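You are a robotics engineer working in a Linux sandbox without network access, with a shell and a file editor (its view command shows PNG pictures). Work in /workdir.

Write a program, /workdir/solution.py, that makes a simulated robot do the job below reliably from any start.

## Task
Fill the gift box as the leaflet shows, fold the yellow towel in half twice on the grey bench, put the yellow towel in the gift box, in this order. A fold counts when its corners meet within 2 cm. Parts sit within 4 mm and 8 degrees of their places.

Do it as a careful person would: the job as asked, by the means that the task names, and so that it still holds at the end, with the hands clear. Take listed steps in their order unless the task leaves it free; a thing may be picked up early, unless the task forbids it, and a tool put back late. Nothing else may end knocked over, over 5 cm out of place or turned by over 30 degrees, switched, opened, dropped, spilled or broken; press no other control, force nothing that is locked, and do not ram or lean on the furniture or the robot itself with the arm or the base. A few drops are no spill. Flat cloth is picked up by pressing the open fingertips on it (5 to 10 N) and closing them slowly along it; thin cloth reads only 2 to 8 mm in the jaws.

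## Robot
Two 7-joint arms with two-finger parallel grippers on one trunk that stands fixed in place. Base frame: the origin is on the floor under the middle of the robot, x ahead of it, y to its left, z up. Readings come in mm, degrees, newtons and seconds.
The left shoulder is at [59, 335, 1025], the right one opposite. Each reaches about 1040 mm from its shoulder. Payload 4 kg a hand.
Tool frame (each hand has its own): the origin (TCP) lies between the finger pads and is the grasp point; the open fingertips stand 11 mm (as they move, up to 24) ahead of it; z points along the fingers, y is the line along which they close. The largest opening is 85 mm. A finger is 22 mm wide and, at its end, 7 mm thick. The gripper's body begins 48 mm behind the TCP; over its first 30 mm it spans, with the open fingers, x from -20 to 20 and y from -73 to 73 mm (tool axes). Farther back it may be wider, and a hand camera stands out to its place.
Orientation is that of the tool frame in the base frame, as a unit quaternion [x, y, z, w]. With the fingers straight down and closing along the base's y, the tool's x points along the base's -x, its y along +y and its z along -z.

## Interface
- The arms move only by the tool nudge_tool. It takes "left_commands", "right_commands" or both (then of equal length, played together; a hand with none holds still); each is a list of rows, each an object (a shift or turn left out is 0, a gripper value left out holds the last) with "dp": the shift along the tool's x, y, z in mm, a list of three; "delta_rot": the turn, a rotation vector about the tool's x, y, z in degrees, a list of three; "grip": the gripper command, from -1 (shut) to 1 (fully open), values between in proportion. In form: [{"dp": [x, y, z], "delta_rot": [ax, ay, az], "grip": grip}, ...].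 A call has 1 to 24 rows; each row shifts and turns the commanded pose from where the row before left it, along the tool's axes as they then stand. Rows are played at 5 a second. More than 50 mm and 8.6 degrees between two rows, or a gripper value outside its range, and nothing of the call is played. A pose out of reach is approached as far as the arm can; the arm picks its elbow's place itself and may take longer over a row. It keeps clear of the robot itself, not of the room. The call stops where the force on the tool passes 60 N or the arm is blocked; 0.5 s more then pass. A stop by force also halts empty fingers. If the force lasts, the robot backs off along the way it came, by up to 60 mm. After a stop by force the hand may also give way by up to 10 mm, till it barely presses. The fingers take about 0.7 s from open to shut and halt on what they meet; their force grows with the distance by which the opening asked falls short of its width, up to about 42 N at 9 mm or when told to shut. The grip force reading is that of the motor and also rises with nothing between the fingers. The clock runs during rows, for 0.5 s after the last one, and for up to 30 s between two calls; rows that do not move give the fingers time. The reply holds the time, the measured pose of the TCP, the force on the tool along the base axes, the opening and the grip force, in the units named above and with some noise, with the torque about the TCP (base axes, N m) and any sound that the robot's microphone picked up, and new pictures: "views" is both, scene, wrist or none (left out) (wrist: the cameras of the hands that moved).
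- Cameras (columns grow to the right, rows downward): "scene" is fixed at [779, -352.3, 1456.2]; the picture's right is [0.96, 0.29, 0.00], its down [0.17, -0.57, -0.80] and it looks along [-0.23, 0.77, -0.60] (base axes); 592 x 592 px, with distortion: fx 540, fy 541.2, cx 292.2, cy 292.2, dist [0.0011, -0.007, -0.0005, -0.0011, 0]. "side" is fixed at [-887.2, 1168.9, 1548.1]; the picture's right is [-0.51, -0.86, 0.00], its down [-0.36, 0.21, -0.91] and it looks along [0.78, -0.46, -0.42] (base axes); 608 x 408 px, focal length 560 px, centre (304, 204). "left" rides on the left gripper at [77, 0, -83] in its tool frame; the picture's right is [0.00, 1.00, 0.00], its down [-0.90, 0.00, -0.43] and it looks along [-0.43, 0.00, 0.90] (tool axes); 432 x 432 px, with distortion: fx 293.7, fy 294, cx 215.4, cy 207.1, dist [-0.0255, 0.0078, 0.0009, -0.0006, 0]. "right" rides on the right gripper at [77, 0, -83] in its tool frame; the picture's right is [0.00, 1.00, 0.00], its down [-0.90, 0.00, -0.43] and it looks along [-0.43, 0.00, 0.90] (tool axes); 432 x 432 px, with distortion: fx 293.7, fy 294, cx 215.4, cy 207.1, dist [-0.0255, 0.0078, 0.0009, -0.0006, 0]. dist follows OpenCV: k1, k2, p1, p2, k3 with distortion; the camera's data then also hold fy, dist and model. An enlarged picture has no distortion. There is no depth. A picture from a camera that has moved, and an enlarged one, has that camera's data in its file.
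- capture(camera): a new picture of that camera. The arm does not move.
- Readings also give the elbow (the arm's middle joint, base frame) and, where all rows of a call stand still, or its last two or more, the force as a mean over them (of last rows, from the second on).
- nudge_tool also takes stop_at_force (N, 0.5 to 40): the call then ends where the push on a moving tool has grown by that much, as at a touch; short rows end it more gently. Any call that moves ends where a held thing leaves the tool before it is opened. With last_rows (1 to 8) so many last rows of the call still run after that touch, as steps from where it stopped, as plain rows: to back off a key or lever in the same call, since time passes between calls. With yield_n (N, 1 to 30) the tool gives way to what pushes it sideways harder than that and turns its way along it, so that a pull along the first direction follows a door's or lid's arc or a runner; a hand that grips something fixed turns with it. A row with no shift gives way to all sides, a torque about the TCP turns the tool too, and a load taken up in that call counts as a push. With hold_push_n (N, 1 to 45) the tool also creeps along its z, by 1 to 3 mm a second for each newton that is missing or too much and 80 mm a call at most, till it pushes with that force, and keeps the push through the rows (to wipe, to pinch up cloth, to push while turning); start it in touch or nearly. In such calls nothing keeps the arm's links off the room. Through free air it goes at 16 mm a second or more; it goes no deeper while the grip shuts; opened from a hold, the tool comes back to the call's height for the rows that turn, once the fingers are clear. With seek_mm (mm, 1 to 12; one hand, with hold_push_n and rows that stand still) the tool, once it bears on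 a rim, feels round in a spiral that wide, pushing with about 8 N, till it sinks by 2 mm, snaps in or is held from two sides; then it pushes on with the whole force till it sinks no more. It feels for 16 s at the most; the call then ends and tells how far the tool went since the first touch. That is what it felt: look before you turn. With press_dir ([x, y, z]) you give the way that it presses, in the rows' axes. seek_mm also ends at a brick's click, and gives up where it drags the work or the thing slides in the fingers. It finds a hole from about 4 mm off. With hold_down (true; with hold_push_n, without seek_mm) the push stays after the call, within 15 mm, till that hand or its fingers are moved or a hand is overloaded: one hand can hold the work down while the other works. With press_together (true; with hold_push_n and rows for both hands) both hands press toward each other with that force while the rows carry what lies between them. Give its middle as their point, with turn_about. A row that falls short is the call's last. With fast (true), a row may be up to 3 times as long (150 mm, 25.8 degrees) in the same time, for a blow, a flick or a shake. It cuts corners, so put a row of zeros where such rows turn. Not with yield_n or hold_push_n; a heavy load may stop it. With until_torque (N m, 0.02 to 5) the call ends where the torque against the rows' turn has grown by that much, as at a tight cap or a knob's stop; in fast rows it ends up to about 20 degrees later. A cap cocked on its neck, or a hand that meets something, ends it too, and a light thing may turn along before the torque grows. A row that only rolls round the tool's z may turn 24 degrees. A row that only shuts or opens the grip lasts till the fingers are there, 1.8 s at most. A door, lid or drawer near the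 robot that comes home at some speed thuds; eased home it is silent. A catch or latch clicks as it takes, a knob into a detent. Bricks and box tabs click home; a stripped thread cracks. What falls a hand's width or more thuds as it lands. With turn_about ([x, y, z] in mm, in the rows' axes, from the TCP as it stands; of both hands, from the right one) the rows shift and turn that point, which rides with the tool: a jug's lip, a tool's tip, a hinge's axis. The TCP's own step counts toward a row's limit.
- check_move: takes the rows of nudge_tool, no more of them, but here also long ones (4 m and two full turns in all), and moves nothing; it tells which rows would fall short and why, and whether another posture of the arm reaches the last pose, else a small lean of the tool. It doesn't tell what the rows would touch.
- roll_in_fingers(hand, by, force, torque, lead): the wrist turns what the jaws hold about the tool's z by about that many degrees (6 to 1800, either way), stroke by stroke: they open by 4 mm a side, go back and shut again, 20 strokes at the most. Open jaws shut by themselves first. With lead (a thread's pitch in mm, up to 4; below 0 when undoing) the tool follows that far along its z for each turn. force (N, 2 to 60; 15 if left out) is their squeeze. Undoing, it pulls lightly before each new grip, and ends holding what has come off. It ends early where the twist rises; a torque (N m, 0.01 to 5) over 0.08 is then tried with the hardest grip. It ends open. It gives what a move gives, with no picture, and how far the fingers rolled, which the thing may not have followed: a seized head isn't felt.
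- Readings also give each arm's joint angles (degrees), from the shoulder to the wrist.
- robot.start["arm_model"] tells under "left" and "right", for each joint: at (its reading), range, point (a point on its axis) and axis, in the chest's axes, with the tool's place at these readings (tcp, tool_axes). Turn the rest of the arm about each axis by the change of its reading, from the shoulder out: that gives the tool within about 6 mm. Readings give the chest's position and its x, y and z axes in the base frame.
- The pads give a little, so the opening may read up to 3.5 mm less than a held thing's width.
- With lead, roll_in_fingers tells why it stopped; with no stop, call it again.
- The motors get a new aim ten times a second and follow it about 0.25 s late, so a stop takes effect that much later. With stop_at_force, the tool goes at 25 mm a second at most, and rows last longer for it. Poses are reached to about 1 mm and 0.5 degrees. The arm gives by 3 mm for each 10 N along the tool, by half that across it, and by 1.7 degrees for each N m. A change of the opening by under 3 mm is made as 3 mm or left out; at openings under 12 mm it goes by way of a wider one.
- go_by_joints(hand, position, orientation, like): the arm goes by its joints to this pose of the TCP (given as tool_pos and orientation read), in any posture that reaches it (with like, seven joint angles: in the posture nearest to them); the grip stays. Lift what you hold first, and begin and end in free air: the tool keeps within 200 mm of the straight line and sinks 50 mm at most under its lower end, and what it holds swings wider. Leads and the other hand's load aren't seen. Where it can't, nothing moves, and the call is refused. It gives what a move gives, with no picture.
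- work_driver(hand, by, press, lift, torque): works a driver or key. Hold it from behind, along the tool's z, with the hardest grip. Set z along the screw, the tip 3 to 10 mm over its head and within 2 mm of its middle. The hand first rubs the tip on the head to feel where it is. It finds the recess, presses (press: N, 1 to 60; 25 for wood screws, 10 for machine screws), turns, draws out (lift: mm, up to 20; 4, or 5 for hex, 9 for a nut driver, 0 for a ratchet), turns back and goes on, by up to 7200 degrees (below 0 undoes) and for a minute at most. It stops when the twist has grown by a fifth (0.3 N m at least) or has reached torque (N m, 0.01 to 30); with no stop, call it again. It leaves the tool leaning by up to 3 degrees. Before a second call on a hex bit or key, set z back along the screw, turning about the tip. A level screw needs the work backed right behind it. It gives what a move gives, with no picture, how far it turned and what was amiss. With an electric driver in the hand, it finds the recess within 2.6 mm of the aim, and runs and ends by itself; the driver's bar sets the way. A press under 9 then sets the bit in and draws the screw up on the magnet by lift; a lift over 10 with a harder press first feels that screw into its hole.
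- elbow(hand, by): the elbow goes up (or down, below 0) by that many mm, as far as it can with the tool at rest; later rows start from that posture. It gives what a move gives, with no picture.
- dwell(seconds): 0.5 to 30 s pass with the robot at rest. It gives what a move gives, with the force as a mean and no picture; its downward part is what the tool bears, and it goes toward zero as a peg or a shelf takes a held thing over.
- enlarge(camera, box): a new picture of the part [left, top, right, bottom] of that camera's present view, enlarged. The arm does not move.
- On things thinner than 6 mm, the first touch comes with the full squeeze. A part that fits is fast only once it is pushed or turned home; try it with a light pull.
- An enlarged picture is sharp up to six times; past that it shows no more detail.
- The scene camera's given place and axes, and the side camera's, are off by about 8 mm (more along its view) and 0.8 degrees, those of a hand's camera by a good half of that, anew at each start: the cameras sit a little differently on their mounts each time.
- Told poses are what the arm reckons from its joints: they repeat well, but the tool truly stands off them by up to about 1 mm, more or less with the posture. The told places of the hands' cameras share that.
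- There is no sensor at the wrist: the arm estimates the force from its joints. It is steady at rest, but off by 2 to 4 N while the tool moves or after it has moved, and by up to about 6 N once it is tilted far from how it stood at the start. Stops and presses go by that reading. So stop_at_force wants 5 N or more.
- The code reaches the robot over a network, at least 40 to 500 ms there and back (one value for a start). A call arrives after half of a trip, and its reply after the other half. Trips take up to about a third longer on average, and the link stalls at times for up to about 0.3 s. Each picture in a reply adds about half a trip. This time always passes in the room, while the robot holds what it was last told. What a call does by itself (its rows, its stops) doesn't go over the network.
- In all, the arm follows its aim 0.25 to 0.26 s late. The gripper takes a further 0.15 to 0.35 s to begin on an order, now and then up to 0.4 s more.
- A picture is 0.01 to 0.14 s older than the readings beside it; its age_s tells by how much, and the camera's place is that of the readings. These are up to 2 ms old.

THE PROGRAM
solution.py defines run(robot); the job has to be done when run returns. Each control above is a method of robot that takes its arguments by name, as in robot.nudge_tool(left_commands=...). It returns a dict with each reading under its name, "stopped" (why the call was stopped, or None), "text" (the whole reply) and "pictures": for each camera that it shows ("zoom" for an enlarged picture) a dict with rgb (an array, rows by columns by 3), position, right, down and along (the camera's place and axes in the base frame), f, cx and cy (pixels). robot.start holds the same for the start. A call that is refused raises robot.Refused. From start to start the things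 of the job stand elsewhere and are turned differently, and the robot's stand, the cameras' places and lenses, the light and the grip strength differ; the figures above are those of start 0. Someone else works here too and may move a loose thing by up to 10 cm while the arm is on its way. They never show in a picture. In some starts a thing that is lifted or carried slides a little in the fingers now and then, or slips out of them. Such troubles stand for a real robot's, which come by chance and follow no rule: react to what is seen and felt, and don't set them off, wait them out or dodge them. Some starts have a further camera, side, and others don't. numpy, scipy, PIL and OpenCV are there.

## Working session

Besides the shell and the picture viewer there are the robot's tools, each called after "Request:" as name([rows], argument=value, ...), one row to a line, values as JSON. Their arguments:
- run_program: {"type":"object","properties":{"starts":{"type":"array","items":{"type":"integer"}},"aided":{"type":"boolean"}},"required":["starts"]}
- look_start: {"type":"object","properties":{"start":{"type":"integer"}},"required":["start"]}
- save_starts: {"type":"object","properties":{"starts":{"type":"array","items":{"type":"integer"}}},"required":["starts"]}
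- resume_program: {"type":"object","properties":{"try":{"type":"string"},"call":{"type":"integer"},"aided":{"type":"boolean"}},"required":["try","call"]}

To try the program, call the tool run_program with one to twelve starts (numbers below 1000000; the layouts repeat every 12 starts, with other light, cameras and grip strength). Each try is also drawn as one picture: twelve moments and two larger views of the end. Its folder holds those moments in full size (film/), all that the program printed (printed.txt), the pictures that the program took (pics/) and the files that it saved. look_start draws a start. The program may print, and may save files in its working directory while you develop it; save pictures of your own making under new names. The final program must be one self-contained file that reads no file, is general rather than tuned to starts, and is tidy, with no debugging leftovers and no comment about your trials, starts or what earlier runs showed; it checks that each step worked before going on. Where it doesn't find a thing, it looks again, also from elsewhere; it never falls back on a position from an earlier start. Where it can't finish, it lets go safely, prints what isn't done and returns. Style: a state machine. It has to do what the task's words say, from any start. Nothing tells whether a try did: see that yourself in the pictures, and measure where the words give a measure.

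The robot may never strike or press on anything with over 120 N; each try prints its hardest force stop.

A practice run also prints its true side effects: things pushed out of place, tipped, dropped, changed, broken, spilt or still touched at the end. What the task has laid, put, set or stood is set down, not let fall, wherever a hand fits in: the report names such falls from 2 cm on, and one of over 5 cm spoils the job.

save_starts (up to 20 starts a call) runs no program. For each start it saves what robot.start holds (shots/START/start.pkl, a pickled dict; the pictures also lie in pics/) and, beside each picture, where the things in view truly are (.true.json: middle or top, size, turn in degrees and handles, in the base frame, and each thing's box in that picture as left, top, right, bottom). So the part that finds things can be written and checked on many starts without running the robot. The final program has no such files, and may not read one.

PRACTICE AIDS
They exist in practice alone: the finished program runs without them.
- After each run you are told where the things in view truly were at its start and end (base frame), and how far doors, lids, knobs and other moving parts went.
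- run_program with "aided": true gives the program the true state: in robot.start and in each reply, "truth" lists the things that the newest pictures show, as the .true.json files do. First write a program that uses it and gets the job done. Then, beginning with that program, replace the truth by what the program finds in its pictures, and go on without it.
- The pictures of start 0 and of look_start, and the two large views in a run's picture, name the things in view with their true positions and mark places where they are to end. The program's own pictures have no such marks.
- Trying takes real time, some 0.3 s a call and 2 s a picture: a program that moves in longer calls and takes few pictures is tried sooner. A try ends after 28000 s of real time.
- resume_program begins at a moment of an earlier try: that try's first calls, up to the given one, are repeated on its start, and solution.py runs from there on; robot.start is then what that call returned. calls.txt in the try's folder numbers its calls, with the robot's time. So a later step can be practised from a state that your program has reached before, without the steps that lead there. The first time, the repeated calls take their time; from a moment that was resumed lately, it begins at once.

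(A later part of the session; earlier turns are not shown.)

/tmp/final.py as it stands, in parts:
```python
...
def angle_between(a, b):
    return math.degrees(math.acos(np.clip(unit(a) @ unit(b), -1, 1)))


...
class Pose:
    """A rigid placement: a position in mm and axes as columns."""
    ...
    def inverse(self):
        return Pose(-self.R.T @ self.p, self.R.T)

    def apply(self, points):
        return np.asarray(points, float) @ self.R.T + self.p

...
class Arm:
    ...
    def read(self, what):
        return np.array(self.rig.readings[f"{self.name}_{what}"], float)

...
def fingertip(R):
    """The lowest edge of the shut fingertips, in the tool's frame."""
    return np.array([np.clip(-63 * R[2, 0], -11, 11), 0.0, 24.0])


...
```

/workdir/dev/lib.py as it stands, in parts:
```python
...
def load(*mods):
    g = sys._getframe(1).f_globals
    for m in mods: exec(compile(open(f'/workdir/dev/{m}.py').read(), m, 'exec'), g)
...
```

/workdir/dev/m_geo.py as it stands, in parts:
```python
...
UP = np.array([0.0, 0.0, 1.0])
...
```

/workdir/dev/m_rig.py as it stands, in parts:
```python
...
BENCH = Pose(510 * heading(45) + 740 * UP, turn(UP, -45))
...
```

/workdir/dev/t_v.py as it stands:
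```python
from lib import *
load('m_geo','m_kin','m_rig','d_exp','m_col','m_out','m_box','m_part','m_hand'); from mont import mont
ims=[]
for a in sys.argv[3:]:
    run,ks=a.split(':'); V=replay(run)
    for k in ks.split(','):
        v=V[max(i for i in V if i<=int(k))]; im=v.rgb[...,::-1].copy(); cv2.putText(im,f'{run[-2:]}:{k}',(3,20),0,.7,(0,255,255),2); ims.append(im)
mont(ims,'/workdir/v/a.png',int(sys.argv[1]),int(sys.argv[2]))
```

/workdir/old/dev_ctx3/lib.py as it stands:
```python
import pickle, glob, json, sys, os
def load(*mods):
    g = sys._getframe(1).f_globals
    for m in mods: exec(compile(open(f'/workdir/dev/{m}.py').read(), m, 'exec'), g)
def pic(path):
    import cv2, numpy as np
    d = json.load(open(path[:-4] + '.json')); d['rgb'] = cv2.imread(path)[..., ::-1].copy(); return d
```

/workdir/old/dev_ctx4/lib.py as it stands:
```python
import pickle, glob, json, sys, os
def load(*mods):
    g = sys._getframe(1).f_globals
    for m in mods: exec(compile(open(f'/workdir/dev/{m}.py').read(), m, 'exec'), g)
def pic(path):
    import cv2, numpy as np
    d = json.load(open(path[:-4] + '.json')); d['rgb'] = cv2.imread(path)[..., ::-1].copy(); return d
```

View /workdir/v/b.png

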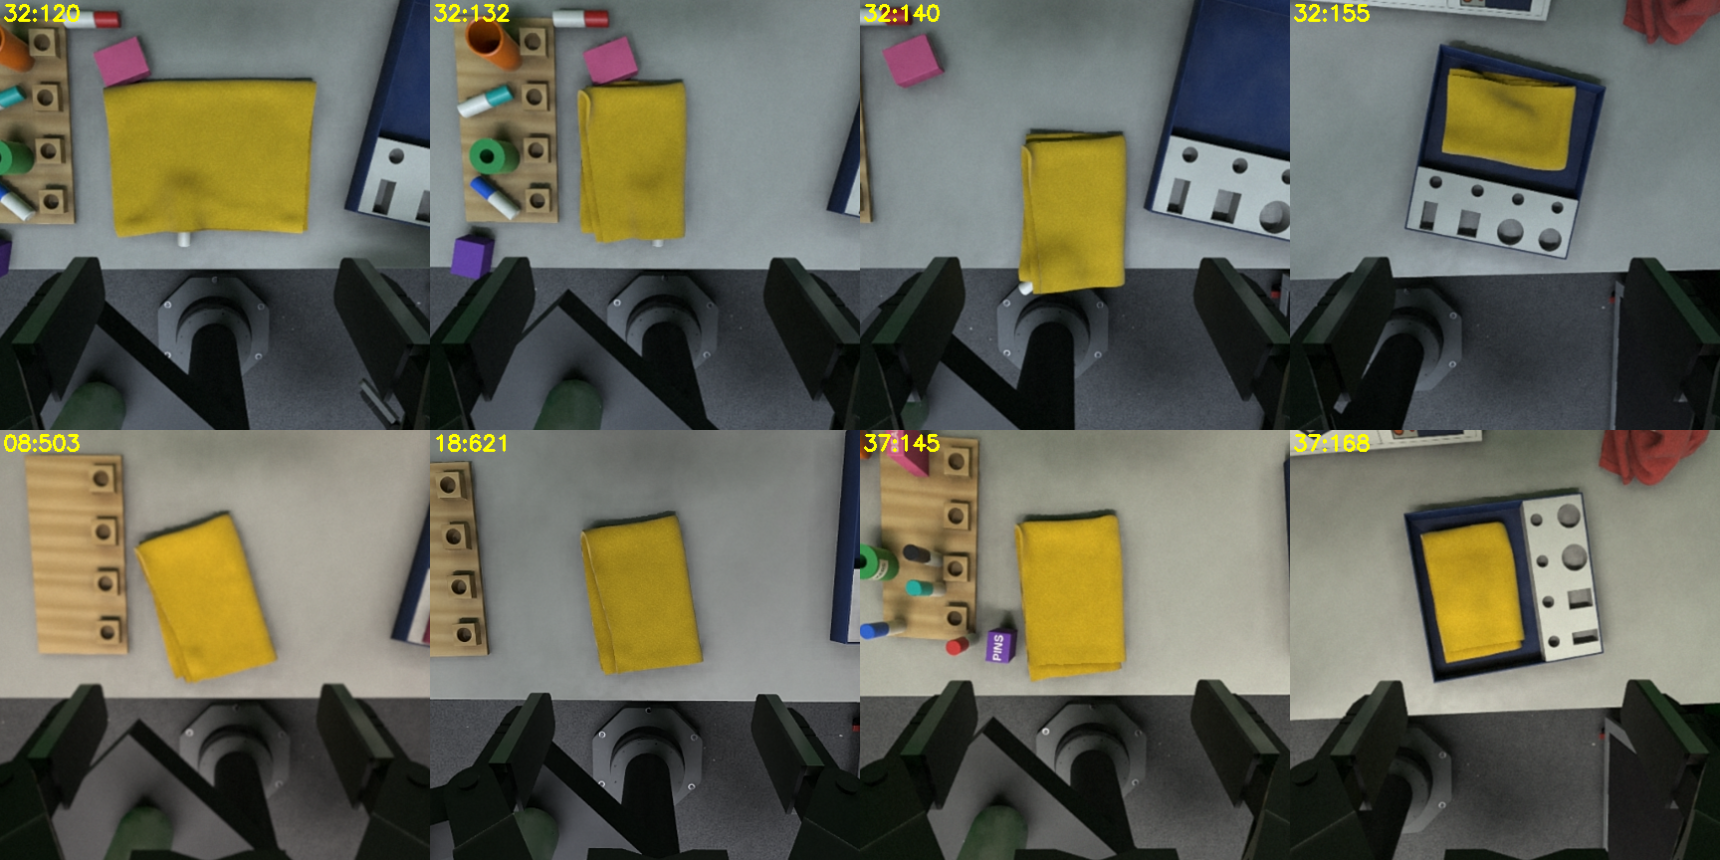

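View /workdir/v/a.png

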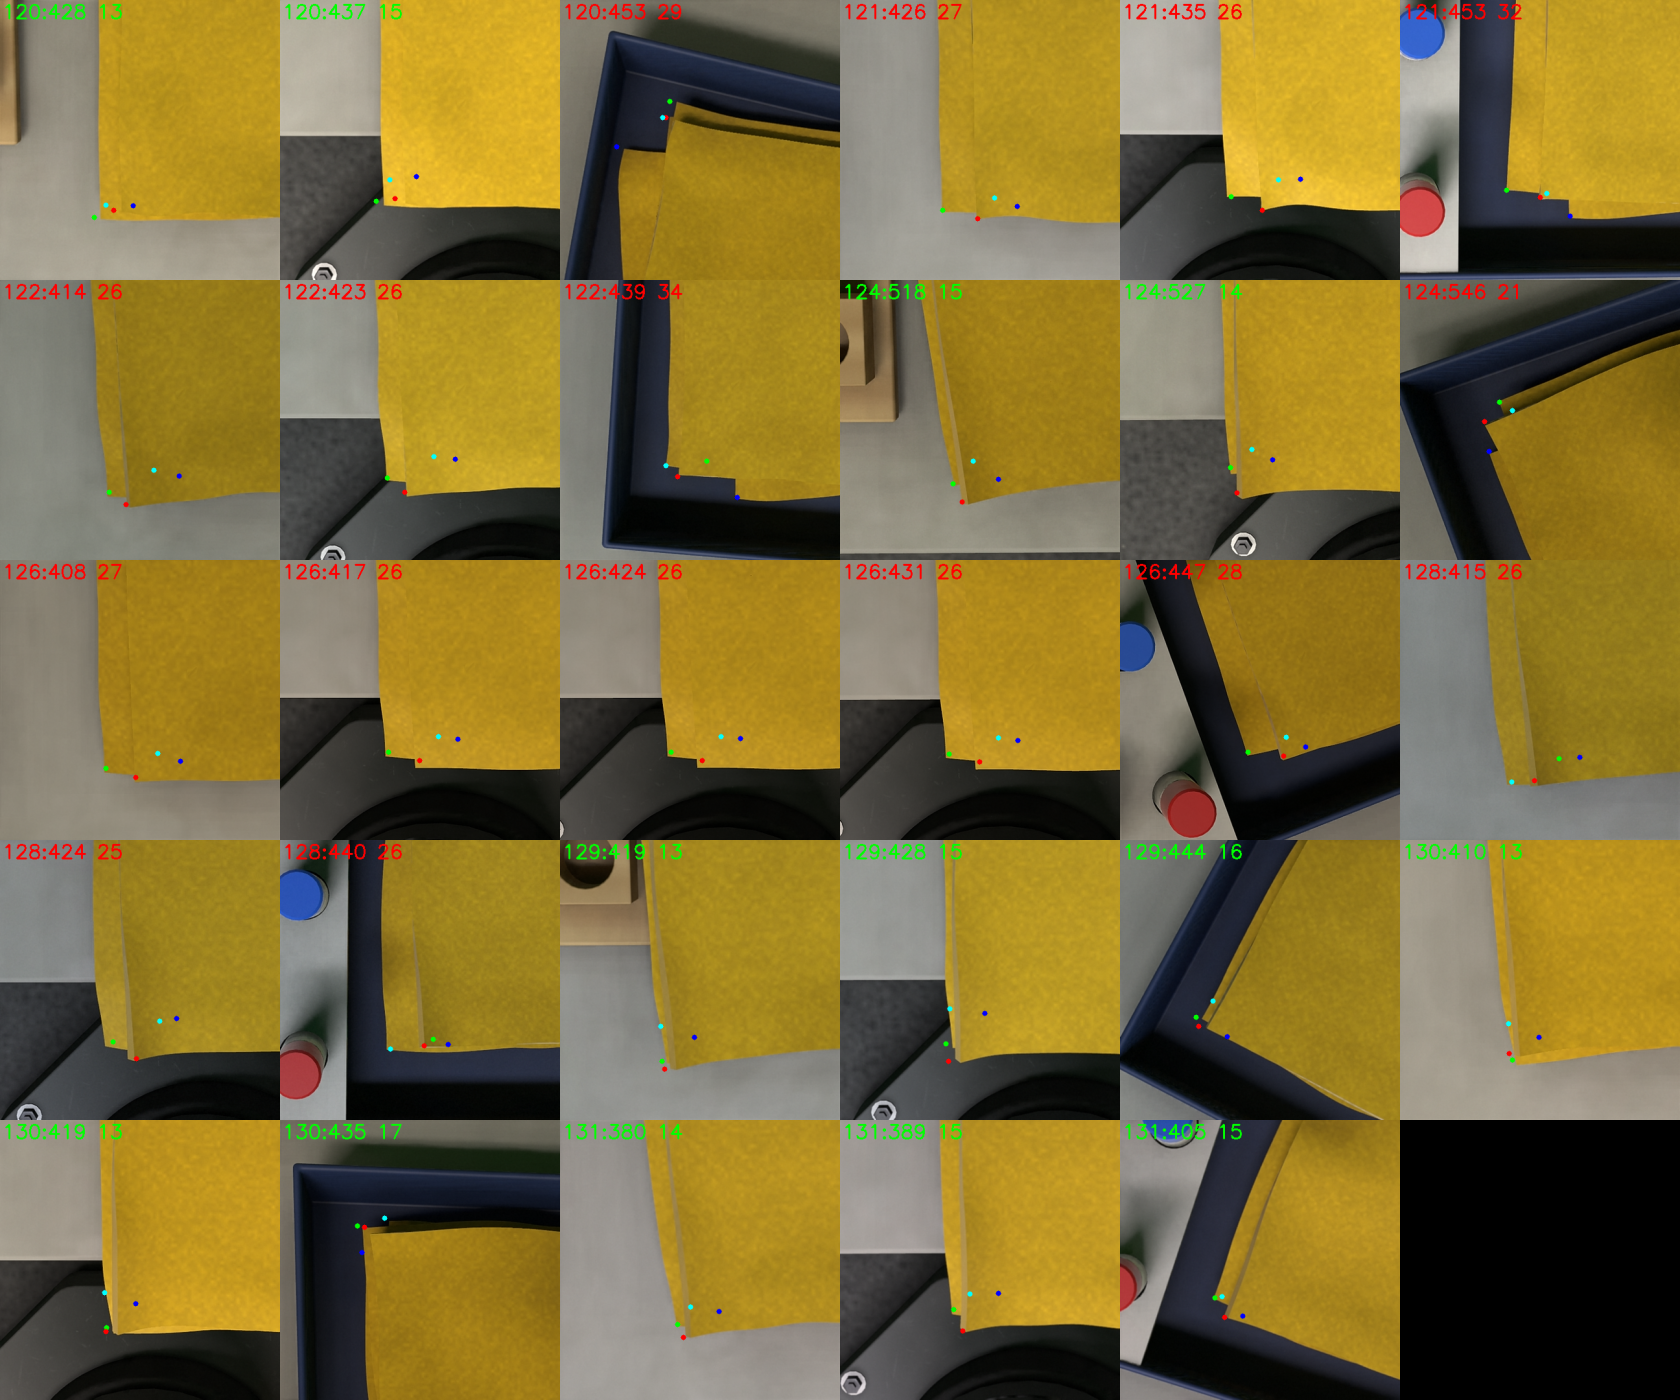

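```bash
cd /workdir/dev; for p in "052_start135 200 211" "052_start140 232 244" "052_start132 158 170"; do set -- $p; awk -v a=$2 -v b=$3 '{n=substr($1,2)+0} n>=a && n<=b' /workdir/runs/$1/log.txt | grep -v 'stops so far' | sed 's/ J\[[^]]*\]//g; s/, /,/g' | cut -c1-190; echo; done; cat m_rig.py
```

```text
[200 412.9]   . nudge {'stop_at_force': 5} l[823.8,254.7,784.1] w42.0 F[0.6,-1.2,2.9] stopped in row 10 (left hand): the force on the tool changed by as much as was asked; the commanded pose
[201 417.3]   . nudge {'hold_push_n': 7.0} l[825.1,256.4,784.2] w8.4 F[0.1,-1.6,7.8]   (22s)
[201 417.3] PINCH left w 8.4 [402.0,253.0,18.0] lean 20.2 c1[-62,88,15] 60.0
[201 417.3] STATE free_hands
[202 418.2]   . nudge  r[396.4,-169.8,1000.3] w54.9 F[0.0,-1.1,2.3]   (4s)
[203 419.1]   . nudge  r[395.6,-169.7,999.8] w54.9 F[-0.7,-0.8,1.9]   (4s)
[204 421.3]   . nudge  l[823.6,256.0,951.1] w8.1 F[2.5,-0.6,-0.6]   (14s)
[204 421.3]   ! ['left hand out of reach,approached as far as the arm can: row 7 (row 7: joint 4 at its end (1 is at the shoulder); short by 29.0 mm and 0.0 degrees)']
[205 422.9]   . dwell {'seconds': 1.0}    (11s)
[206 424.9]   . nudge  l[823.8,256.3,951.1] w50.1 F[2.3,-0.7,-0.6]   (8s)
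[207 427.0]   . nudge  l[815.4,251.1,979.1] w50.1 F[0.3,-0.8,-0.4]   (3s)
[207 427.0]   ! ['left hand out of reach,approached as far as the arm can: row 2 (row 2: joint 4 at its end (1 is at the shoulder); short by 30.0 mm and 0.0 degrees)']
[208 428.6]   . dwell {'seconds': 1.0}    (2s)
[208 428.6] STATE look_at_towel
[209 431.8]   . nudge  r[440.3,196.5,910.9] w49.5 F[0.2,2.3,1.1]   (3s)
[210 437.3]   . go_by  l[425.0,430.7,1064.9] w50.1 F[1.2,-0.9,0.4]   (5s)
[211 438.6]   . nudge  l[425.2,430.7,1064.8] w85.2 F[1.2,-1.0,0.5]   (1s)

[232 469.7]   . nudge {'stop_at_force': 5} l[784.8,230.8,784.0] w42.4 F[0.7,0.6,2.6] stopped in row 10 (left hand): the force on the tool changed by as much as was asked; the commanded pose 
[233 474.6]   . nudge {'hold_push_n': 7.0} l[786.2,231.6,784.5] w8.8 F[2.1,1.3,7.2]   (29s)
[233 474.6] PINCH left w 8.8 [392.0,204.0,20.0] lean 8.0 c1[-53,-92,18] 60.0
[233 474.6] STATE free_hands
[234 475.4]   . nudge  r[395.9,-169.5,1000.0] w54.7 F[0.1,-0.2,-0.6]   (5s)
[235 476.2]   . nudge  r[395.7,-169.5,1000.2] w54.7 F[0.4,-0.7,-0.7]   (5s)
[236 479.0]   . nudge  l[783.4,231.8,928.3] w8.3 F[1.9,0.7,-1.2]   (14s)
[236 479.0]   ! ['left hand out of reach,approached as far as the arm can: row 6 (row 6: joint 4 at its end (1 is at the shoulder); short by 19.0 mm and 0.0 degrees)']
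[237 480.5]   . dwell {'seconds': 1.0}    (5s)
[238 482.4]   . nudge  l[783.0,231.6,927.8] w50.9 F[2.4,1.2,-1.3]   (6s)
[239 483.7]   . nudge  l[779.8,230.3,947.4] w50.4 F[-0.2,0.4,-0.6]   (2s)
[239 483.7]   ! ['left hand out of reach,approached as far as the arm can: row 1 (row 1: joint 4 at its end (1 is at the shoulder); short by 11.0 mm and 0.0 degrees)']
[240 485.3]   . dwell {'seconds': 1.0}    (1s)
[240 485.3] STATE look_at_towel
[241 487.8]   . nudge  r[442.2,194.3,910.3] w49.9 F[-1.0,0.0,1.9]   (3s)
[242 488.7]   . nudge  l[778.2,230.6,957.2] w50.4 F[1.9,-0.4,-0.8]   (1s)
[242 488.7]   ! ['left hand out of reach,approached as far as the arm can: row 1 (row 1: joint 4 at its end (1 is at the shoulder); short by 12.0 mm and 0.0 degrees)']
[243 494.0]   . go_by  l[427.2,428.1,1064.9] w50.4 F[0.7,-0.5,0.1]   (6s)
[244 495.3]   . nudge  l[427.6,428.5,1065.3] w85.1 F[1.2,-0.5,-2.3]   (1s)

[158 349.3]   . nudge {'stop_at_force': 5} l[790.6,298.3,784.6] w42.0 F[-0.2,0.0,2.5] stopped in row 10 (left hand): the force on the tool changed by as much as was asked; the commanded pose
[159 354.4]   . nudge {'hold_push_n': 7.0} l[791.1,299.5,783.3] w13.3 F[-0.6,-1.6,6.9]   (29s)
[159 354.4] PINCH left w 13.3 [348.0,256.0,18.0] lean 7.3 c0[-79,54,30] 60.0
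[159 354.4] STATE free_hands
[160 355.4]   . nudge  r[395.7,-170.1,1000.4] w55.7 F[1.1,2.0,-0.9]   (5s)
[161 356.3]   . nudge  r[396.7,-169.0,999.7] w55.7 F[1.3,1.5,0.7]   (5s)
[162 359.1]   . nudge  l[790.4,299.4,930.2] w12.5 F[-0.2,-1.9,-0.8]   (14s)
[162 359.1]   ! ['left hand out of reach,approached as far as the arm can: row 6 (row 6: joint 4 at its end (1 is at the shoulder); short by 20.0 mm and 0.0 degrees)']
[163 360.9]   . dwell {'seconds': 1.0}    (7s)
[164 362.4]   . nudge  l[790.4,299.4,930.3] w49.9 F[-0.1,-1.9,-0.2]   (6s)
[165 364.6]   . nudge  l[786.2,297.9,949.7] w50.5 F[1.4,-0.6,1.1]   (3s)
[165 364.6]   ! ['left hand out of reach,approached as far as the arm can: row 1 (row 1: joint 4 at its end (1 is at the shoulder); short by 11.0 mm and 0.0 degrees)']
[166 366.3]   . dwell {'seconds': 1.0}    (2s)
[166 366.3] STATE look_at_towel
[167 369.6]   . nudge  r[433.5,201.2,908.7] w50.5 F[-1.0,1.1,-3.5]   (3s)
[168 370.9]   . nudge  l[784.9,298.1,959.0] w50.5 F[-0.4,-0.1,0.8]   (2s)
[168 370.9]   ! ['left hand out of reach,approached as far as the arm can: row 1 (row 1: joint 4 at its end (1 is at the shoulder); short by 11.0 mm and 0.0 degrees)']
[169 376.5]   . go_by  l[420.9,434.9,1065.3] w50.5 F[0.6,-0.7,1.1]   (5s)
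[170 377.9]   . nudge  l[420.8,434.9,1065.3] w85.3 F[0.6,-0.6,1.1]   (1s)



# ---------------------------------------------------------------- cameras

class View:
    """One picture, freed of its distortion, with its camera; an enlarged one knows the whole picture it is part of."""

    def __init__(self, picture, camera, base, mount, tool=None, whole=None, opening=85.0):
        self.camera, self.mount, self.whole, self.opening, self.cache = camera, mount, whole, opening, {}
        axes = np.column_stack([picture["right"], picture["down"], picture["along"]])
        self.told = base * Pose(picture["position"], Rotation.from_matrix(axes).as_matrix())
        self.tool = Pose(tool.p, self.told.R @ HAND_CAMERA.R.T) if tool else None
        if tool:
            self.told = self.tool * HAND_CAMERA
        self.f = np.array([picture["f"], picture.get("fy", picture["f"])], float)
        self.c = np.array([picture["cx"], picture["cy"]], float)
        self.rgb = np.ascontiguousarray(picture["rgb"])
        self.size = np.array(self.rgb.shape[1::-1])
        if np.any(picture.get("dist", 0)):
            K = np.array([[self.f[0], 0, self.c[0]], [0, self.f[1], self.c[1]], [0, 0, 1]])
            maps = cv2.initUndistortRectifyMap(K, np.array(picture["dist"], float), None, K, self.rgb.shape[1::-1], cv2.CV_32FC1)
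            self.rgb = cv2.remap(self.rgb, *maps, cv2.INTER_CUBIC, borderMode=cv2.BORDER_REPLICATE)

    @property
    def pose(self):
        return self.told * Pose(self.mount[:3], from_rotvec(self.mount[3:]))

    def project(self, points, pose=None):
        q = (pose or self.pose).local(points)
        return q[..., :2] / np.maximum(q[..., 2:], 1.0) * self.f + self.c

    def rays(self, pixels):
        n = (np.asarray(pixels, float) - self.c) / self.f
        return unit(np.concatenate([n, np.ones(n.shape[:-1] + (1,))], axis=-1) @ self.pose.R.T)

    def on_level(self, pixels, z):
        rays, eye = self.rays(pixels), self.pose.p
        return eye + rays * ((z - eye[2]) / np.minimum(rays[..., 2], -1e-3))[..., None]

    def inside(self, pixels, margin=0.0):
        return ((pixels >= margin) & (pixels <= self.size - 1 - margin)).all(axis=-1)

    def pixels_per_mm(self, point):
        return self.f[0] / max(self.pose.local(point)[2], 1.0)


# ---------------------------------------------------------------- the robot

class Trouble(Exception):
    """A step did not work; the message says what was seen or felt."""


class Blocked(Trouble):
    """An arm did not get where it was to go."""


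class Arm:
    def __init__(self, rig, name):
        self.rig, self.name = rig, name
        self.kin = Kinematics(rig.robot.start["arm_model"][name], rig.base * Pose(rig.readings["chest position"]))
        self.opening = 85.0

    def read(self, what):
        return np.array(self.rig.readings[f"{self.name}_{what}"], float)

    @property
    def pose(self):
        return self.rig.base * Pose(self.read("tool_pos"), Rotation.from_quat(self.read("orientation")).as_matrix())

    def misses(self, pose):
        return norm(self.pose.p - pose.p) > 22 or turn_between(self.pose.R, pose.R) > 6

    @property
    def joints(self):
        return self.read("joint angles")

    @property
    def width(self):
        return float(self.read("width"))

    @property  #D
    def force(self):  #D
        return self.rig.base.R @ self.read("force")  #D


class Rig:
    """The robot's controls in the bench's frame: x along its front edge, y away from the robot, z up from its top."""

    def __init__(self, robot, bench):
        self.robot, self.readings, self.base = robot, dict(robot.start), bench.inverse()
        self.left, self.right = Arm(self, "left"), Arm(self, "right")
        self.mounts = {name: np.zeros(6) for name in ("left", "right", "scene", "side")}
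        self.lenses = {name: View(p, name, self.base, self.mounts[name]) for name, p in robot.start["pictures"].items()}

    def call(self, control, **arguments):
        reply = getattr(self.robot, control)(**arguments)
        self.readings.update(reply)
        return reply

    def rows(self, paths, speed, spin):
        """Rows that take each arm through its poses, all arms in step; also the pose after each row."""
        rows, poses = {arm: [] for arm in paths}, {arm: [arm.pose] for arm in paths}
        for goals in zip(*paths.values()):
            legs = {arm: (poses[arm][-1], goal) for arm, goal in zip(paths, goals)}
            count = max(max(norm(b.p - a.p) * 5 / speed, turn_between(a.R, b.R) * 5 / spin) for a, b in legs.values())
            count = max(1, math.ceil(count - 1e-6))
            for arm, (a, b) in legs.items():
                for i in range(count):
                    poses[arm].append(a.towards(b, (i + 1) / count) if i + 1 < count else b)
                    step = poses[arm][-2].inverse() * poses[arm][-1]
                    rows[arm].append({"dp": step.p.tolist(), "delta_rot": np.degrees(to_rotvec(step.R)).tolist()})
        return rows, poses

    def move(self, paths, speed=240.0, spin=41.0, opening=None, **options):
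        """Moves the arms along straight legs ({arm: [poses]}, mm/s, deg/s); returns why it stopped, or None.

        Where the hands come very near each other they creep, and stop at a touch."""
        rows, poses = self.rows(paths, speed, spin)
        if opening is not None:
            for arm in paths:
                rows[arm][0]["grip"], arm.opening = grip_command(opening), opening
        total = len(next(iter(rows.values())))
        gaps = [hands_gap(*pair) for pair in zip(*(poses.get(arm, [arm.pose] * (total + 1)) for arm in (self.left, self.right)))]
        size = 2 if min(gaps[1:]) < 10 else math.ceil(total / math.ceil(total / 24))
        if size == 2 and total > 2: note('NEARHANDS', np.round(gaps).astype(int).tolist())  #D
        for i in range(0, total, size):
            guard = {"stop_at_force": 12} if min(gaps[i + 1:i + size + 1]) < 10 else {}
            reply = self.call("nudge_tool", **{f"{a.name}_commands": rows[a][i:i + size] for a in paths}, **{**guard, **options})
            due = {arm: poses[arm][min(i + size, total)] for arm in paths}
            if not reply["stopped"] and any(arm.misses(due[arm]) for arm in paths):
                self.call("dwell", seconds=1.0)
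            if reply["stopped"] or any(arm.misses(due[arm]) for arm in paths):
                return reply["stopped"] or "fell short"
        return None

    def go(self, paths, **options):
        """A move that has to come to its end."""
        why = self.move(paths, **options)
        if why:
            raise Blocked(f"a move was cut short ({why})")

    def reaches(self, arm, poses):
        """Whether the arm can follow these poses from where it is, by the robot's own check."""
        reply = self.robot.check_move(**{f"{arm.name}_commands": self.rows({arm: poses}, np.inf, np.inf)[0][arm]})
        note('REACHES', reply["text"][:200])  #D
        return "fall short" not in reply["text"]

    def swing(self, arm, pose, like):
        """Goes to a pose in free air by the joints; tells whether there was a way."""
        told = self.base.inverse() * pose
        try:
            why = self.call("go_by_joints", hand=arm.name, position=told.p.tolist(),
                            orientation=Rotation.from_matrix(told.R).as_quat().tolist(), like=[float(a) for a in like])["stopped"]
        except self.robot.Refused:
            return False
        if why:
            raise Blocked(f"the {arm.name} arm was stopped on its way ({why})")
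        return True

    def travel(self, arm, goal, then=(), opening=None):
        """Goes through free air to the goal, in a posture from which the poses after it can be followed."""
        kin, ahead = arm.kin, densely([goal, *then])
        best = kin.follow(ahead, arm.joints)
        if best is None:
            raise Trouble(f"the {arm.name} arm cannot reach the place")
        for way in ways_between(arm.pose, goal):
            run = kin.follow(densely([arm.pose, *way]) + ahead[1:], arm.joints, bound=True)
            if run and np.abs(run[1][-1] - best[1][-1]).max() < 60:
                if not self.move({arm: way}, opening=opening):
                    return
                break
        high = kin.follow(densely([aloft(goal), goal]) + ahead[1:], arm.joints)
        entry, posture = (aloft(goal), high[1][0]) if high else (goal, best[1][0])
        if arm.pose.p[2] < SAFE_HEIGHT - 5:
            self.move({arm: [aloft(arm.pose)]})
        detour = (q for raised in ((10.0, 85.0), (-15.0, 115.0)) for q in kin.stations(arm.joints, posture, SAFE_HEIGHT + 40, *raised))
        while not self.swing(arm, entry, posture):
            if not any(self.swing(arm, kin.tool(station), station) for station in detour):
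                raise Blocked(f"the {arm.name} arm finds no way to the place")
        self.go({arm: [goal]}, opening=opening)

    def grip(self, arms, *openings, **options):
        """Sets the fingers to each of the openings in turn."""
        rows = [{"grip": grip_command(mm)} for mm in openings]
        for arm in arms:
            arm.opening = openings[-1]
        return self.call("nudge_tool", **{f"{arm.name}_commands": rows for arm in arms}, **options)["stopped"]

    def view(self, picture, camera, whole=None):
        arm = getattr(self, camera, None)
        return View(picture, camera, self.base, self.mounts[camera], arm and arm.pose, whole, arm and arm.width)

    def look(self, camera, steady=False):
        """A new picture; with `steady` the arm first comes fully to rest."""
        if steady:
            self.call("dwell", seconds=0.5)
        self.lenses[camera] = self.view(self.call("capture", camera=camera)["pictures"][camera], camera)
        return self.lenses[camera]

    def look_at(self, camera, point, radius):
        """An enlarged picture of the ball with this centre and radius, within the camera's last picture."""
        whole = self.lenses[camera]
        side = float(np.clip(2 * radius * whole.pixels_per_mm(point), whole.size.min() / 6, whole.size.min()))
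        corner = np.clip(whole.project(point) - side / 2, 0, whole.size - side)
        picture = self.call("enlarge", camera=camera, box=[int(v) for v in (*corner, *(corner + side))])["pictures"]["zoom"]
        return self.view(picture, camera, whole)


BENCH = Pose(510 * heading(45) + 740 * UP, turn(UP, -45))
HAND_CAMERA = Pose([76.8, 0.0, -83.0], frame([-0.4305, 0.0, 0.9026], [0.0, 1.0, 0.0]))
SAFE_HEIGHT = 230.0


def aloft(pose):
    """The pose drawn back and up to where the arm may swing freely."""
    way = unit(UP - pose.R[:, 2])
    return pose.shifted(way * max(0.0, SAFE_HEIGHT - pose.p[2]) / way[2])


def ways_between(a, b):
    """Ways through free air: straight, if the hand stays high enough so, and aloft, rolling either way round."""
    rim = [[x, y * side, z] for x, y, z in ((0, 45, 24), (102, 18, -78), (82, 47, -166), (0, 73, -60), (-56, 21, -86)) for side in (-1, 1)]
    lows = [pose.apply(rim)[:, 2].min() for pose in densely([a, b])]
    if min(lows) > min(lows[0], lows[-1], 110) - 12:
        yield [b]
    high_a, high_b = aloft(a), aloft(b)
    swing = unit(np.cross(a.R[:, 2], b.R[:, 2])) * math.radians(angle_between(a.R[:, 2], b.R[:, 2]))
    roll = azimuth((from_rotvec(swing) @ a.R).T @ b.R[:, 0])
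    for roll in (roll, roll - math.copysign(360, roll)):
        yield [*(Pose(high_a.p + t * (high_b.p - high_a.p), from_rotvec(t * swing) @ a.R @ turn(UP, t * roll)) for t in np.linspace(0, 1, 5)), b]


def viewpoint(arm, target, side, tilt, distance):
    """The pose from which the hand's camera, on that side and tilted outward, has the target above the fingers."""
    about = np.cross(level(target - arm.kin.shoulder), UP)
    for lean in sorted(range(-70, 71, 2), key=abs):
        R = turn(about, lean) @ tool_down(side, -tilt)
        pose = Pose(target - R @ HAND_CAMERA.apply(distance * unit([0, -0.15, 1])), R)
        if 300 < arm.kin.span(pose) < 695:
            return pose
    raise Trouble(f"the {arm.name} arm cannot get a view of the place")


def densely(poses):
    """The path through the poses, in steps that the arm's postures can be followed along."""
    path = [poses[0]]
    for a, b in zip(poses, poses[1:]):
        count = math.ceil(max(norm(b.p - a.p) / 70, turn_between(a.R, b.R) / 18, 0.5))
        path += [a.towards(b, (i + 1) / count) for i in range(count)]
    return path


def grip_command(mm):
    return float(np.clip(mm / 42.5 - 1, -1, 1))
```

```bash
cd /workdir/dev; python3 t_v.py 6 290 052_start132:185,193 052_start133:235,123,137,154 052_start136:185,139,153,169 052_start137:193,215 052_start134:128,142,158 052_start142:141,155,173 052_start139:139,153,170,184,199 052_start141:155; ./lo 052_start133 219 236 150; ./lo 052_start136 55 68 150;  ./lo 052_start135 88 103 170; ./lo 052_start141 100 110 150
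```

```text
[219 480.1] NEAR None [[54,189,33],[236,215,5],[166,181,3],[-154,306,46]]
[223 490.9] PINCH left w 9.9 [37,245,20] lean 0.4 c0[17,-46,19] 60
[229 502.7] TIPS (123,84 f5.9 d232 c1[-1,1,-1])
[231 505.2] TIPS (61,95 f6.8 d276 c1[2,1,-1])
[233 507.9] TIPS (80,169 f5.3 d312 c1[-4,3,-1])
[235 509.7] TROUBLE take_ends the towel is not in view
[58 95.7] TIPS (-141,125 f0.4 d339 c0[25,-23,-1]) (-113,101 f0.3 d306 c0[-3,1,-1])
[62 103.7] PINCH right w 4 [-109,124,0] lean 38.3 c0[2,-8,4] 60
[62 103.7] FACING 59.8 113.8 (40,40) 353.2
[65 115] TAUT 357.5 453.4 None 3.3 3.5 [[78,49,443],[-216,83,210],[-408,89,407],[-82,74,249]]
[66 120.5] TROUBLE spread the towel slipped from the fingers
[88 170.2] NEAR [[-179.1,39.3,4],[95.8,16.9,4]] [[95,19,3],[114,129,3],[-136,170,8],[-172,42,28]]
[94 185.7] PINCH left w 2.1 [-163,51,25] lean 1.7 c3[-3,0,2] 43.3
[94 185.7] PINCH right w 4.5 [83,33,2] lean 8.4 c0[12,-2,1] 43.3
[94 185.7] TOOK [-179.1,39.3,4] [95.8,16.9,4] [[95,31,3],[112,117,3],[-136,169,8],[-166,51,27]]
[99 196.1] CORNER left []
[102 205.4] TROUBLE fold_once the towel slipped from the fingers
[102 216.7] TIPS (-37,108 f0.6 d248 c1[0,3,10])
[107 227.1] PINCH left w 1.6 [-31,135,19] lean 15.1 c1[-10,-25,-8] 60
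[107 227.1] FACING 139.8 97.3 (-25,40) 225.5
[109 233.6] TROUBLE spread the towel slipped from the fingers
```

View /workdir/v/a.png

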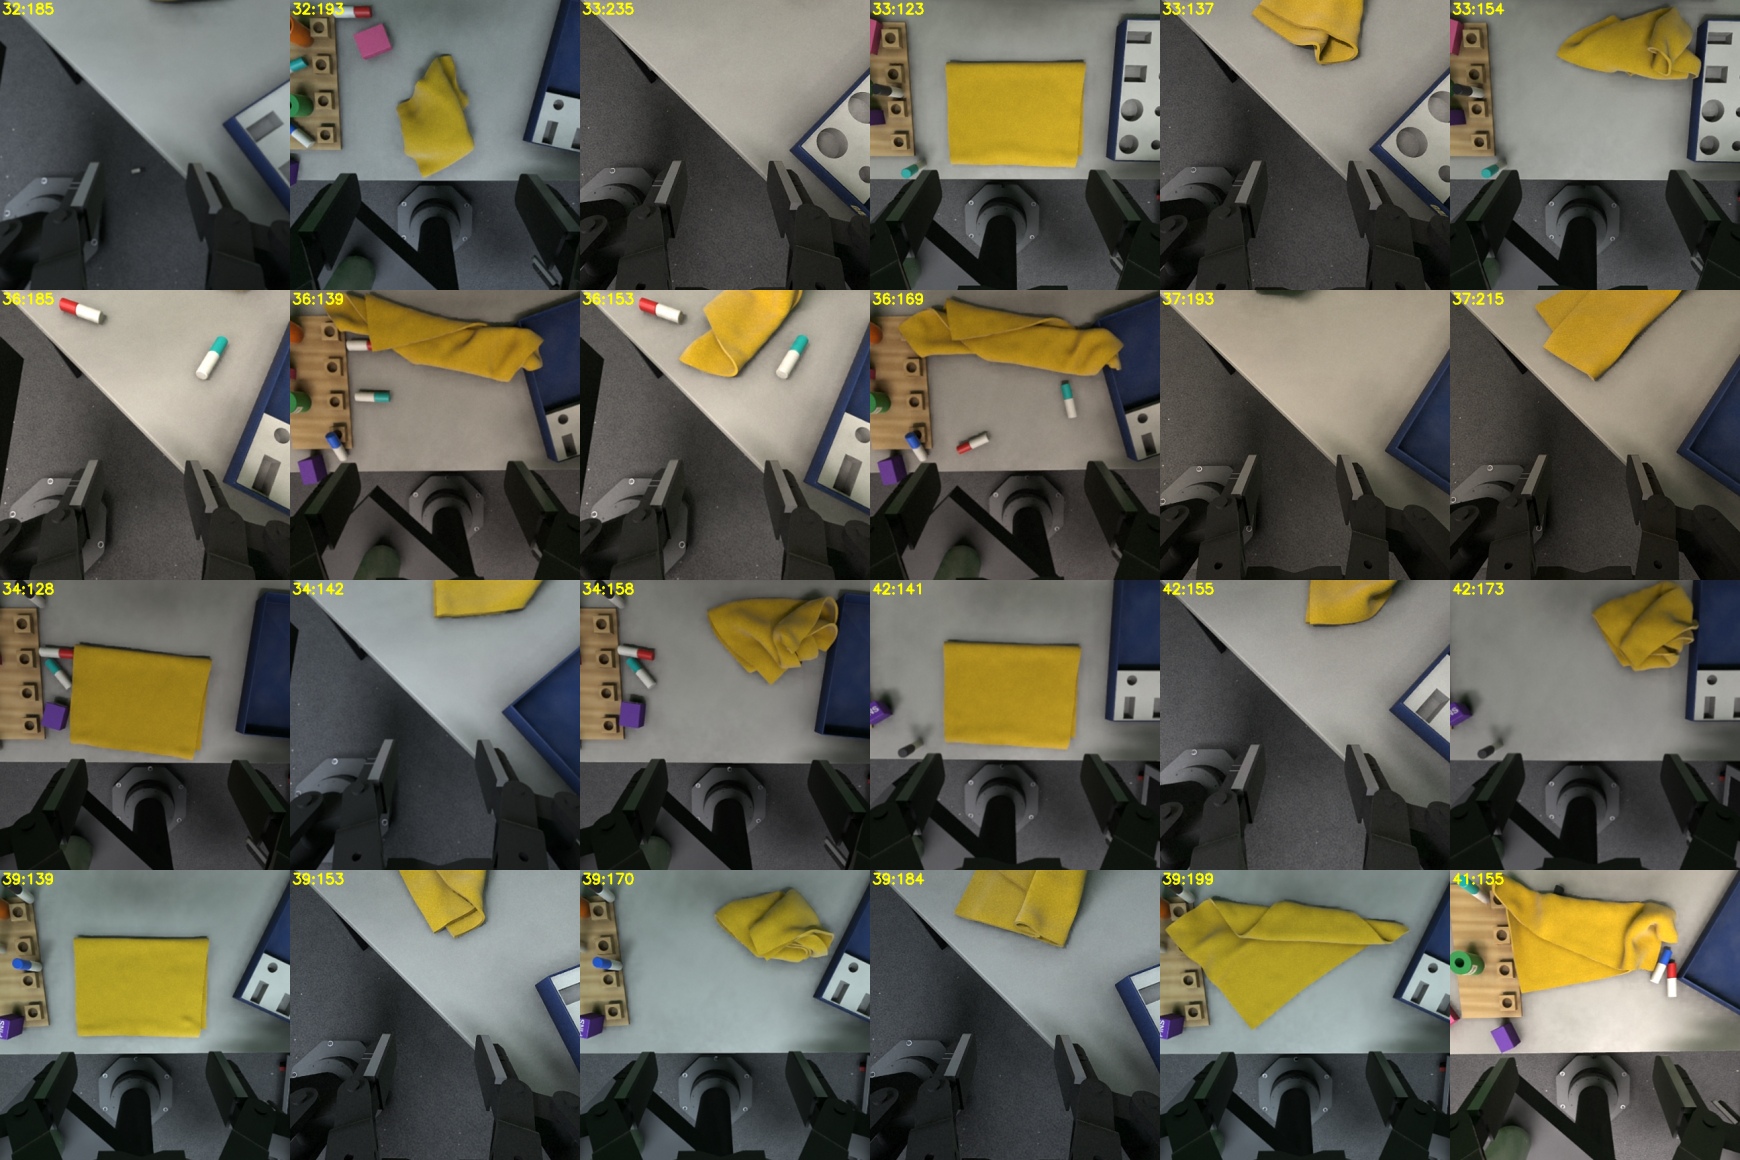

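```bash
cd /workdir/dev; cat > t_nc2.py <<'E'
from lib import *
import re
load('m_geo','m_kin','m_rig','d_exp','m_col','m_out','m_box','m_part','m_hand','m_plan','m_pack','m_cloth')
note=lambda *a:None
base=BENCH.inverse()
for a in sys.argv[1:]:
    run,k=a.split(':'); k=int(k); L=open(f'/workdir/runs/{run}/log.txt').read().split('\n'); log=pickle.load(open(f'/workdir/runs/{run}/log.pkl','rb'))
    acc={}
    for n,kw,r in log[:k+1]: acc.update(r)
    R=base*Pose(acc['right_tool_pos'],Rotation.from_quat(acc['right_orientation']).as_matrix())
    print(a,[l for l in L if l.startswith(f'[{k} ') and 'TIPS' in l][0][:230],'\n   held',R.apply(fingertip(R.R)).round(),[l.split('LANE')[1] for l in L if 'LANE' in l][0],'lean',round(angle_between(R.R[:,2],-UP)))
E
python3 t_nc2.py 052_start133:180 052_start138:73 052_start138:140 052_start139:226 052_start139:248 052_start140:123 052_start134:80 052_start143:70 052_start137:85 052_start140:145; cat m_hand.py; grep -n 'def obstacles' -A22 m_pack.py; grep -n 'def clearance' -A16 m_*.py
```

```text
052_start133:180 [180 388.0] TIPS (162,100 f0.1 d167 c3[0, 2, -1]) 
   held [236. 235.  70.]  76.2 [-137.6, 276.2] lean 45
052_start138:73 [73 141.2] TIPS (-60,47 f0.6 d318 c1[1, 3, -1]) (130,84 f0.4 d175 c3[-2, 2, -1]) 
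   held [187. 236.  70.]  26.4 [-188.6, 226.4] lean 46
052_start138:140 [140 276.6] TIPS (141,57 f0.0 d196 c3[-1, 1, -1]) 
   held [187. 235.  72.]  26.4 [-188.6, 226.4] lean 46
052_start139:226 [226 421.8] TIPS (-91,49 f0.1 d354 c0[2, 1, -1]) (142,115 f0.1 d150 c2[0, 2, -1]) 
   held [202. 235.  72.]  42.4 [-163.6, 242.4] lean 46
052_start139:248 [248 474.4] TIPS (-114,140 f0.9 d337 c3[-12, 42, -1]) (123,87 f1.0 d180 c1[-2, 3, 0]) 
   held [203. 235.  69.]  42.4 [-163.6, 242.4] lean 46
052_start140:123 [123 245.9] TIPS (-141,90 f0.3 d340 c3[2, 1, -1]) (86,116 f0.8 d154 c1[1, 4, 5]) 
   held [160. 235.  68.]  -0.5 [-298.5, 199.5] lean 47
052_start134:80 [80 154.2] TIPS (-136,54 f0.8 d344 c1[1, 2, -1]) (48,59 f0.4 d213 c3[-1, 1, -1]) 
   held [149. 235.  70.]  -10.0 [-240.6, 175.5] lean 47
052_start143:70 [70 146.3] TIPS (-120,79 f0.3 d340 c0[1, -1, -1]) (64,42 f0.2 d232 c2[0, 2, -1]) 
   held [175. 235.  70.]  14.3 [-188.8, 214.3] lean 46
052_start137:85 [85 163.3] TIPS (-64,101 f1.1 d286 c0[20, 44, 5]) (72,48 f0.6 d227 c2[0, 2, -1]) 
   held [179. 235.  72.]  20.8 [-196.4, 220.8] lean 46
052_start140:145 [145 299.8] TIPS (-163,51 f0.2 d378 c0[2, 1, -1]) (40,72 f0.0 d214 c2[0, 1, 0]) 
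   held [159. 235.  72.]  -0.5 [-298.5, 199.5] lean 47


# ---------------------------------------------------------------- the hand's shape

def finger_reach(opening):
    """How far the fingertips stand ahead of the tool's origin."""
    return 24 - 13 * (opening / 85) ** 2.6


def finger_pieces(opening):
    """The corners of convex pieces that hold the fingers, their links and the palm, in the tool's frame."""
    w, reach = opening / 2, finger_reach(opening)
    sections = [(11, w, w + 7.5, reach), (11, w, w + 14, reach - 37), (14, w - 4, w + 32, reach - 46), (20, 8, max(w + 32, 62), -65), (20, 0, 66, -90)]
    rings = [np.array([[a * x, y, z] for a, y in ((-1, near), (1, near), (1, far), (-1, far))]) for x, near, far, z in sections]
    fingers = [np.vstack(pair) * [1, side, 1] for pair in zip(rings, rings[1:]) for side in (-1, 1)]
    return fingers + [Solid((40, 76, 42)).corners() - 69 * UP]


@functools.lru_cache(None)
def hand_points(opening):
    """Points all over the hand, its camera and the wrist, in the tool's frame."""
    def block(low, high, step):
        size = np.subtract(high, low)
        return Solid(size + step).skin(step)[0].clip(-size / 2, size / 2) + np.add(low, high) / 2

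    points = []
    for piece, step in zip(finger_pieces(opening), (5, 5, 8, 8, 11, 11, 12, 12)):
        a, b = piece[:4], piece[4:]
        for t in np.linspace(0, 1, 1 + math.ceil(abs(a[0, 2] - b[0, 2]) / step)):
            ring = a + t * (b - a)
            points += [np.linspace(p, q, math.ceil(norm(q - p) / step), endpoint=False) for p, q in zip(ring, np.roll(ring, 1, axis=0))]
    points += [block((-20, -38, -80), (20, 38, -48), 12), block((62, -18, -126), (102, 18, -78), 12), block((-56, -21, -130), (-30, 21, -86), 12),
               block((40, -47, -166), (82, 47, -128), 16), Solid((82, 82, 70), 82).skin(13)[0] - 113 * UP, Solid((92, 92, 200), 92).skin(22)[0] - 245 * UP]
    return np.vstack(points)


def hands_gap(a, b):
    """How near hands at these two poses come to each other, up to 60 mm."""
    points = hand_points(60)[::2]
    return min(60.0, spatial.cKDTree(a.apply(points)).query(b.apply(points), distance_upper_bound=60)[0].min())


def clearance(points, obstacles, enough=12.0):
    """How near these points come to the bench or to any of the solids, up to `enough`."""
    gap = min(enough, points[:, 2].min() + 1.5)
    for solid, pose in obstacles:
        near = points[np.abs(points - pose.p).max(axis=1) < norm(solid.half) + gap]
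        if len(near) and gap > 0:
            gap = min(gap, solid.distance(pose.local(near)).min())
    return gap
26:    def obstacles(self, but=None):
27-        board = [(solid, self.board * Pose(middle)) for solid, middle in Board.pieces]
28-        heap = [(solid, pose) for solid, pose in self.heap if but not in self.loose or solid.distance(pose.local(self.loose[but].p)) > 15]
29-        others = [(part.solid, pose) for part, pose in self.poses().items() if part is not but]
30-        return self.leaflet + heap + board + box_obstacles(self.box) + others
31-
32-    def next_part(self):
33-        return next((part for part in PARTS if part not in self.seated), None)
34-
35-    # Looking
36-
37-    def look_from(self, target, side, tilt, distance, arm=None):
38-        arm = arm or self.arm
39-        self.rig.travel(arm, viewpoint(arm, np.array(target, float), side, tilt, distance), opening=None if self.held else 85.0)
40-        return self.rig.look(arm.name, steady=True)
41-
42-    def overview(self, x, y):
43-        return self.look_from([x, y, 0], 90, -17, 520)
44-
45-    def see_board(self):
46-        return self.overview(self.board.p[0] if self.board else self.arm.kin.shoulder[0] - 75, 220)
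47-
48-    def in_view(self, view, box):
m_hand.py:43:def clearance(points, obstacles, enough=12.0):
m_hand.py-44-    """How near these points come to the bench or to any of the solids, up to `enough`."""
m_hand.py-45-    gap = min(enough, points[:, 2].min() + 1.5)
m_hand.py-46-    for solid, pose in obstacles:
m_hand.py-47-        near = points[np.abs(points - pose.p).max(axis=1) < norm(solid.half) + gap]
m_hand.py-48-        if len(near) and gap > 0:
m_hand.py-49-            gap = min(gap, solid.distance(pose.local(near)).min())
m_hand.py-50-    return gap
--
m_plan.py:44:    def clearance(self, obstacles, gap):
m_plan.py-45-        for pose in (self.pose, self.raised(14), self.raised(30), self.raised(52)):
m_plan.py-46-            if gap > 1:
m_plan.py-47-                gap = clearance(pose.apply(hand_points(self.opening)), obstacles, gap)
m_plan.py-48-        return gap
m_plan.py-49-
m_plan.py-50-
m_plan.py-51-def best_reach(arm, part, tool, width, places, obstacles, margins, near=None):
m_plan.py-52-    """The cheapest way to have the hand on the part at one of these places, as (cost, Reach, joint angles above it), or None.
m_plan.py-53-
m_plan.py-54-    `tool` is the hand's pose in the part's frame; `margins` are the gaps beside the open fingers to try, with their costs."""
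m_plan.py-55-    options = []
m_plan.py-56-    for place in places:
m_plan.py-57-        pose = place * tool
m_plan.py-58-        if pose.R[2, 2] > -0.25 or abs(pose.R[2, 1]) > 0.45:
m_plan.py-59-            continue
m_plan.py-60-        rise = CARRY_HEIGHT - lowest(part, place)
```

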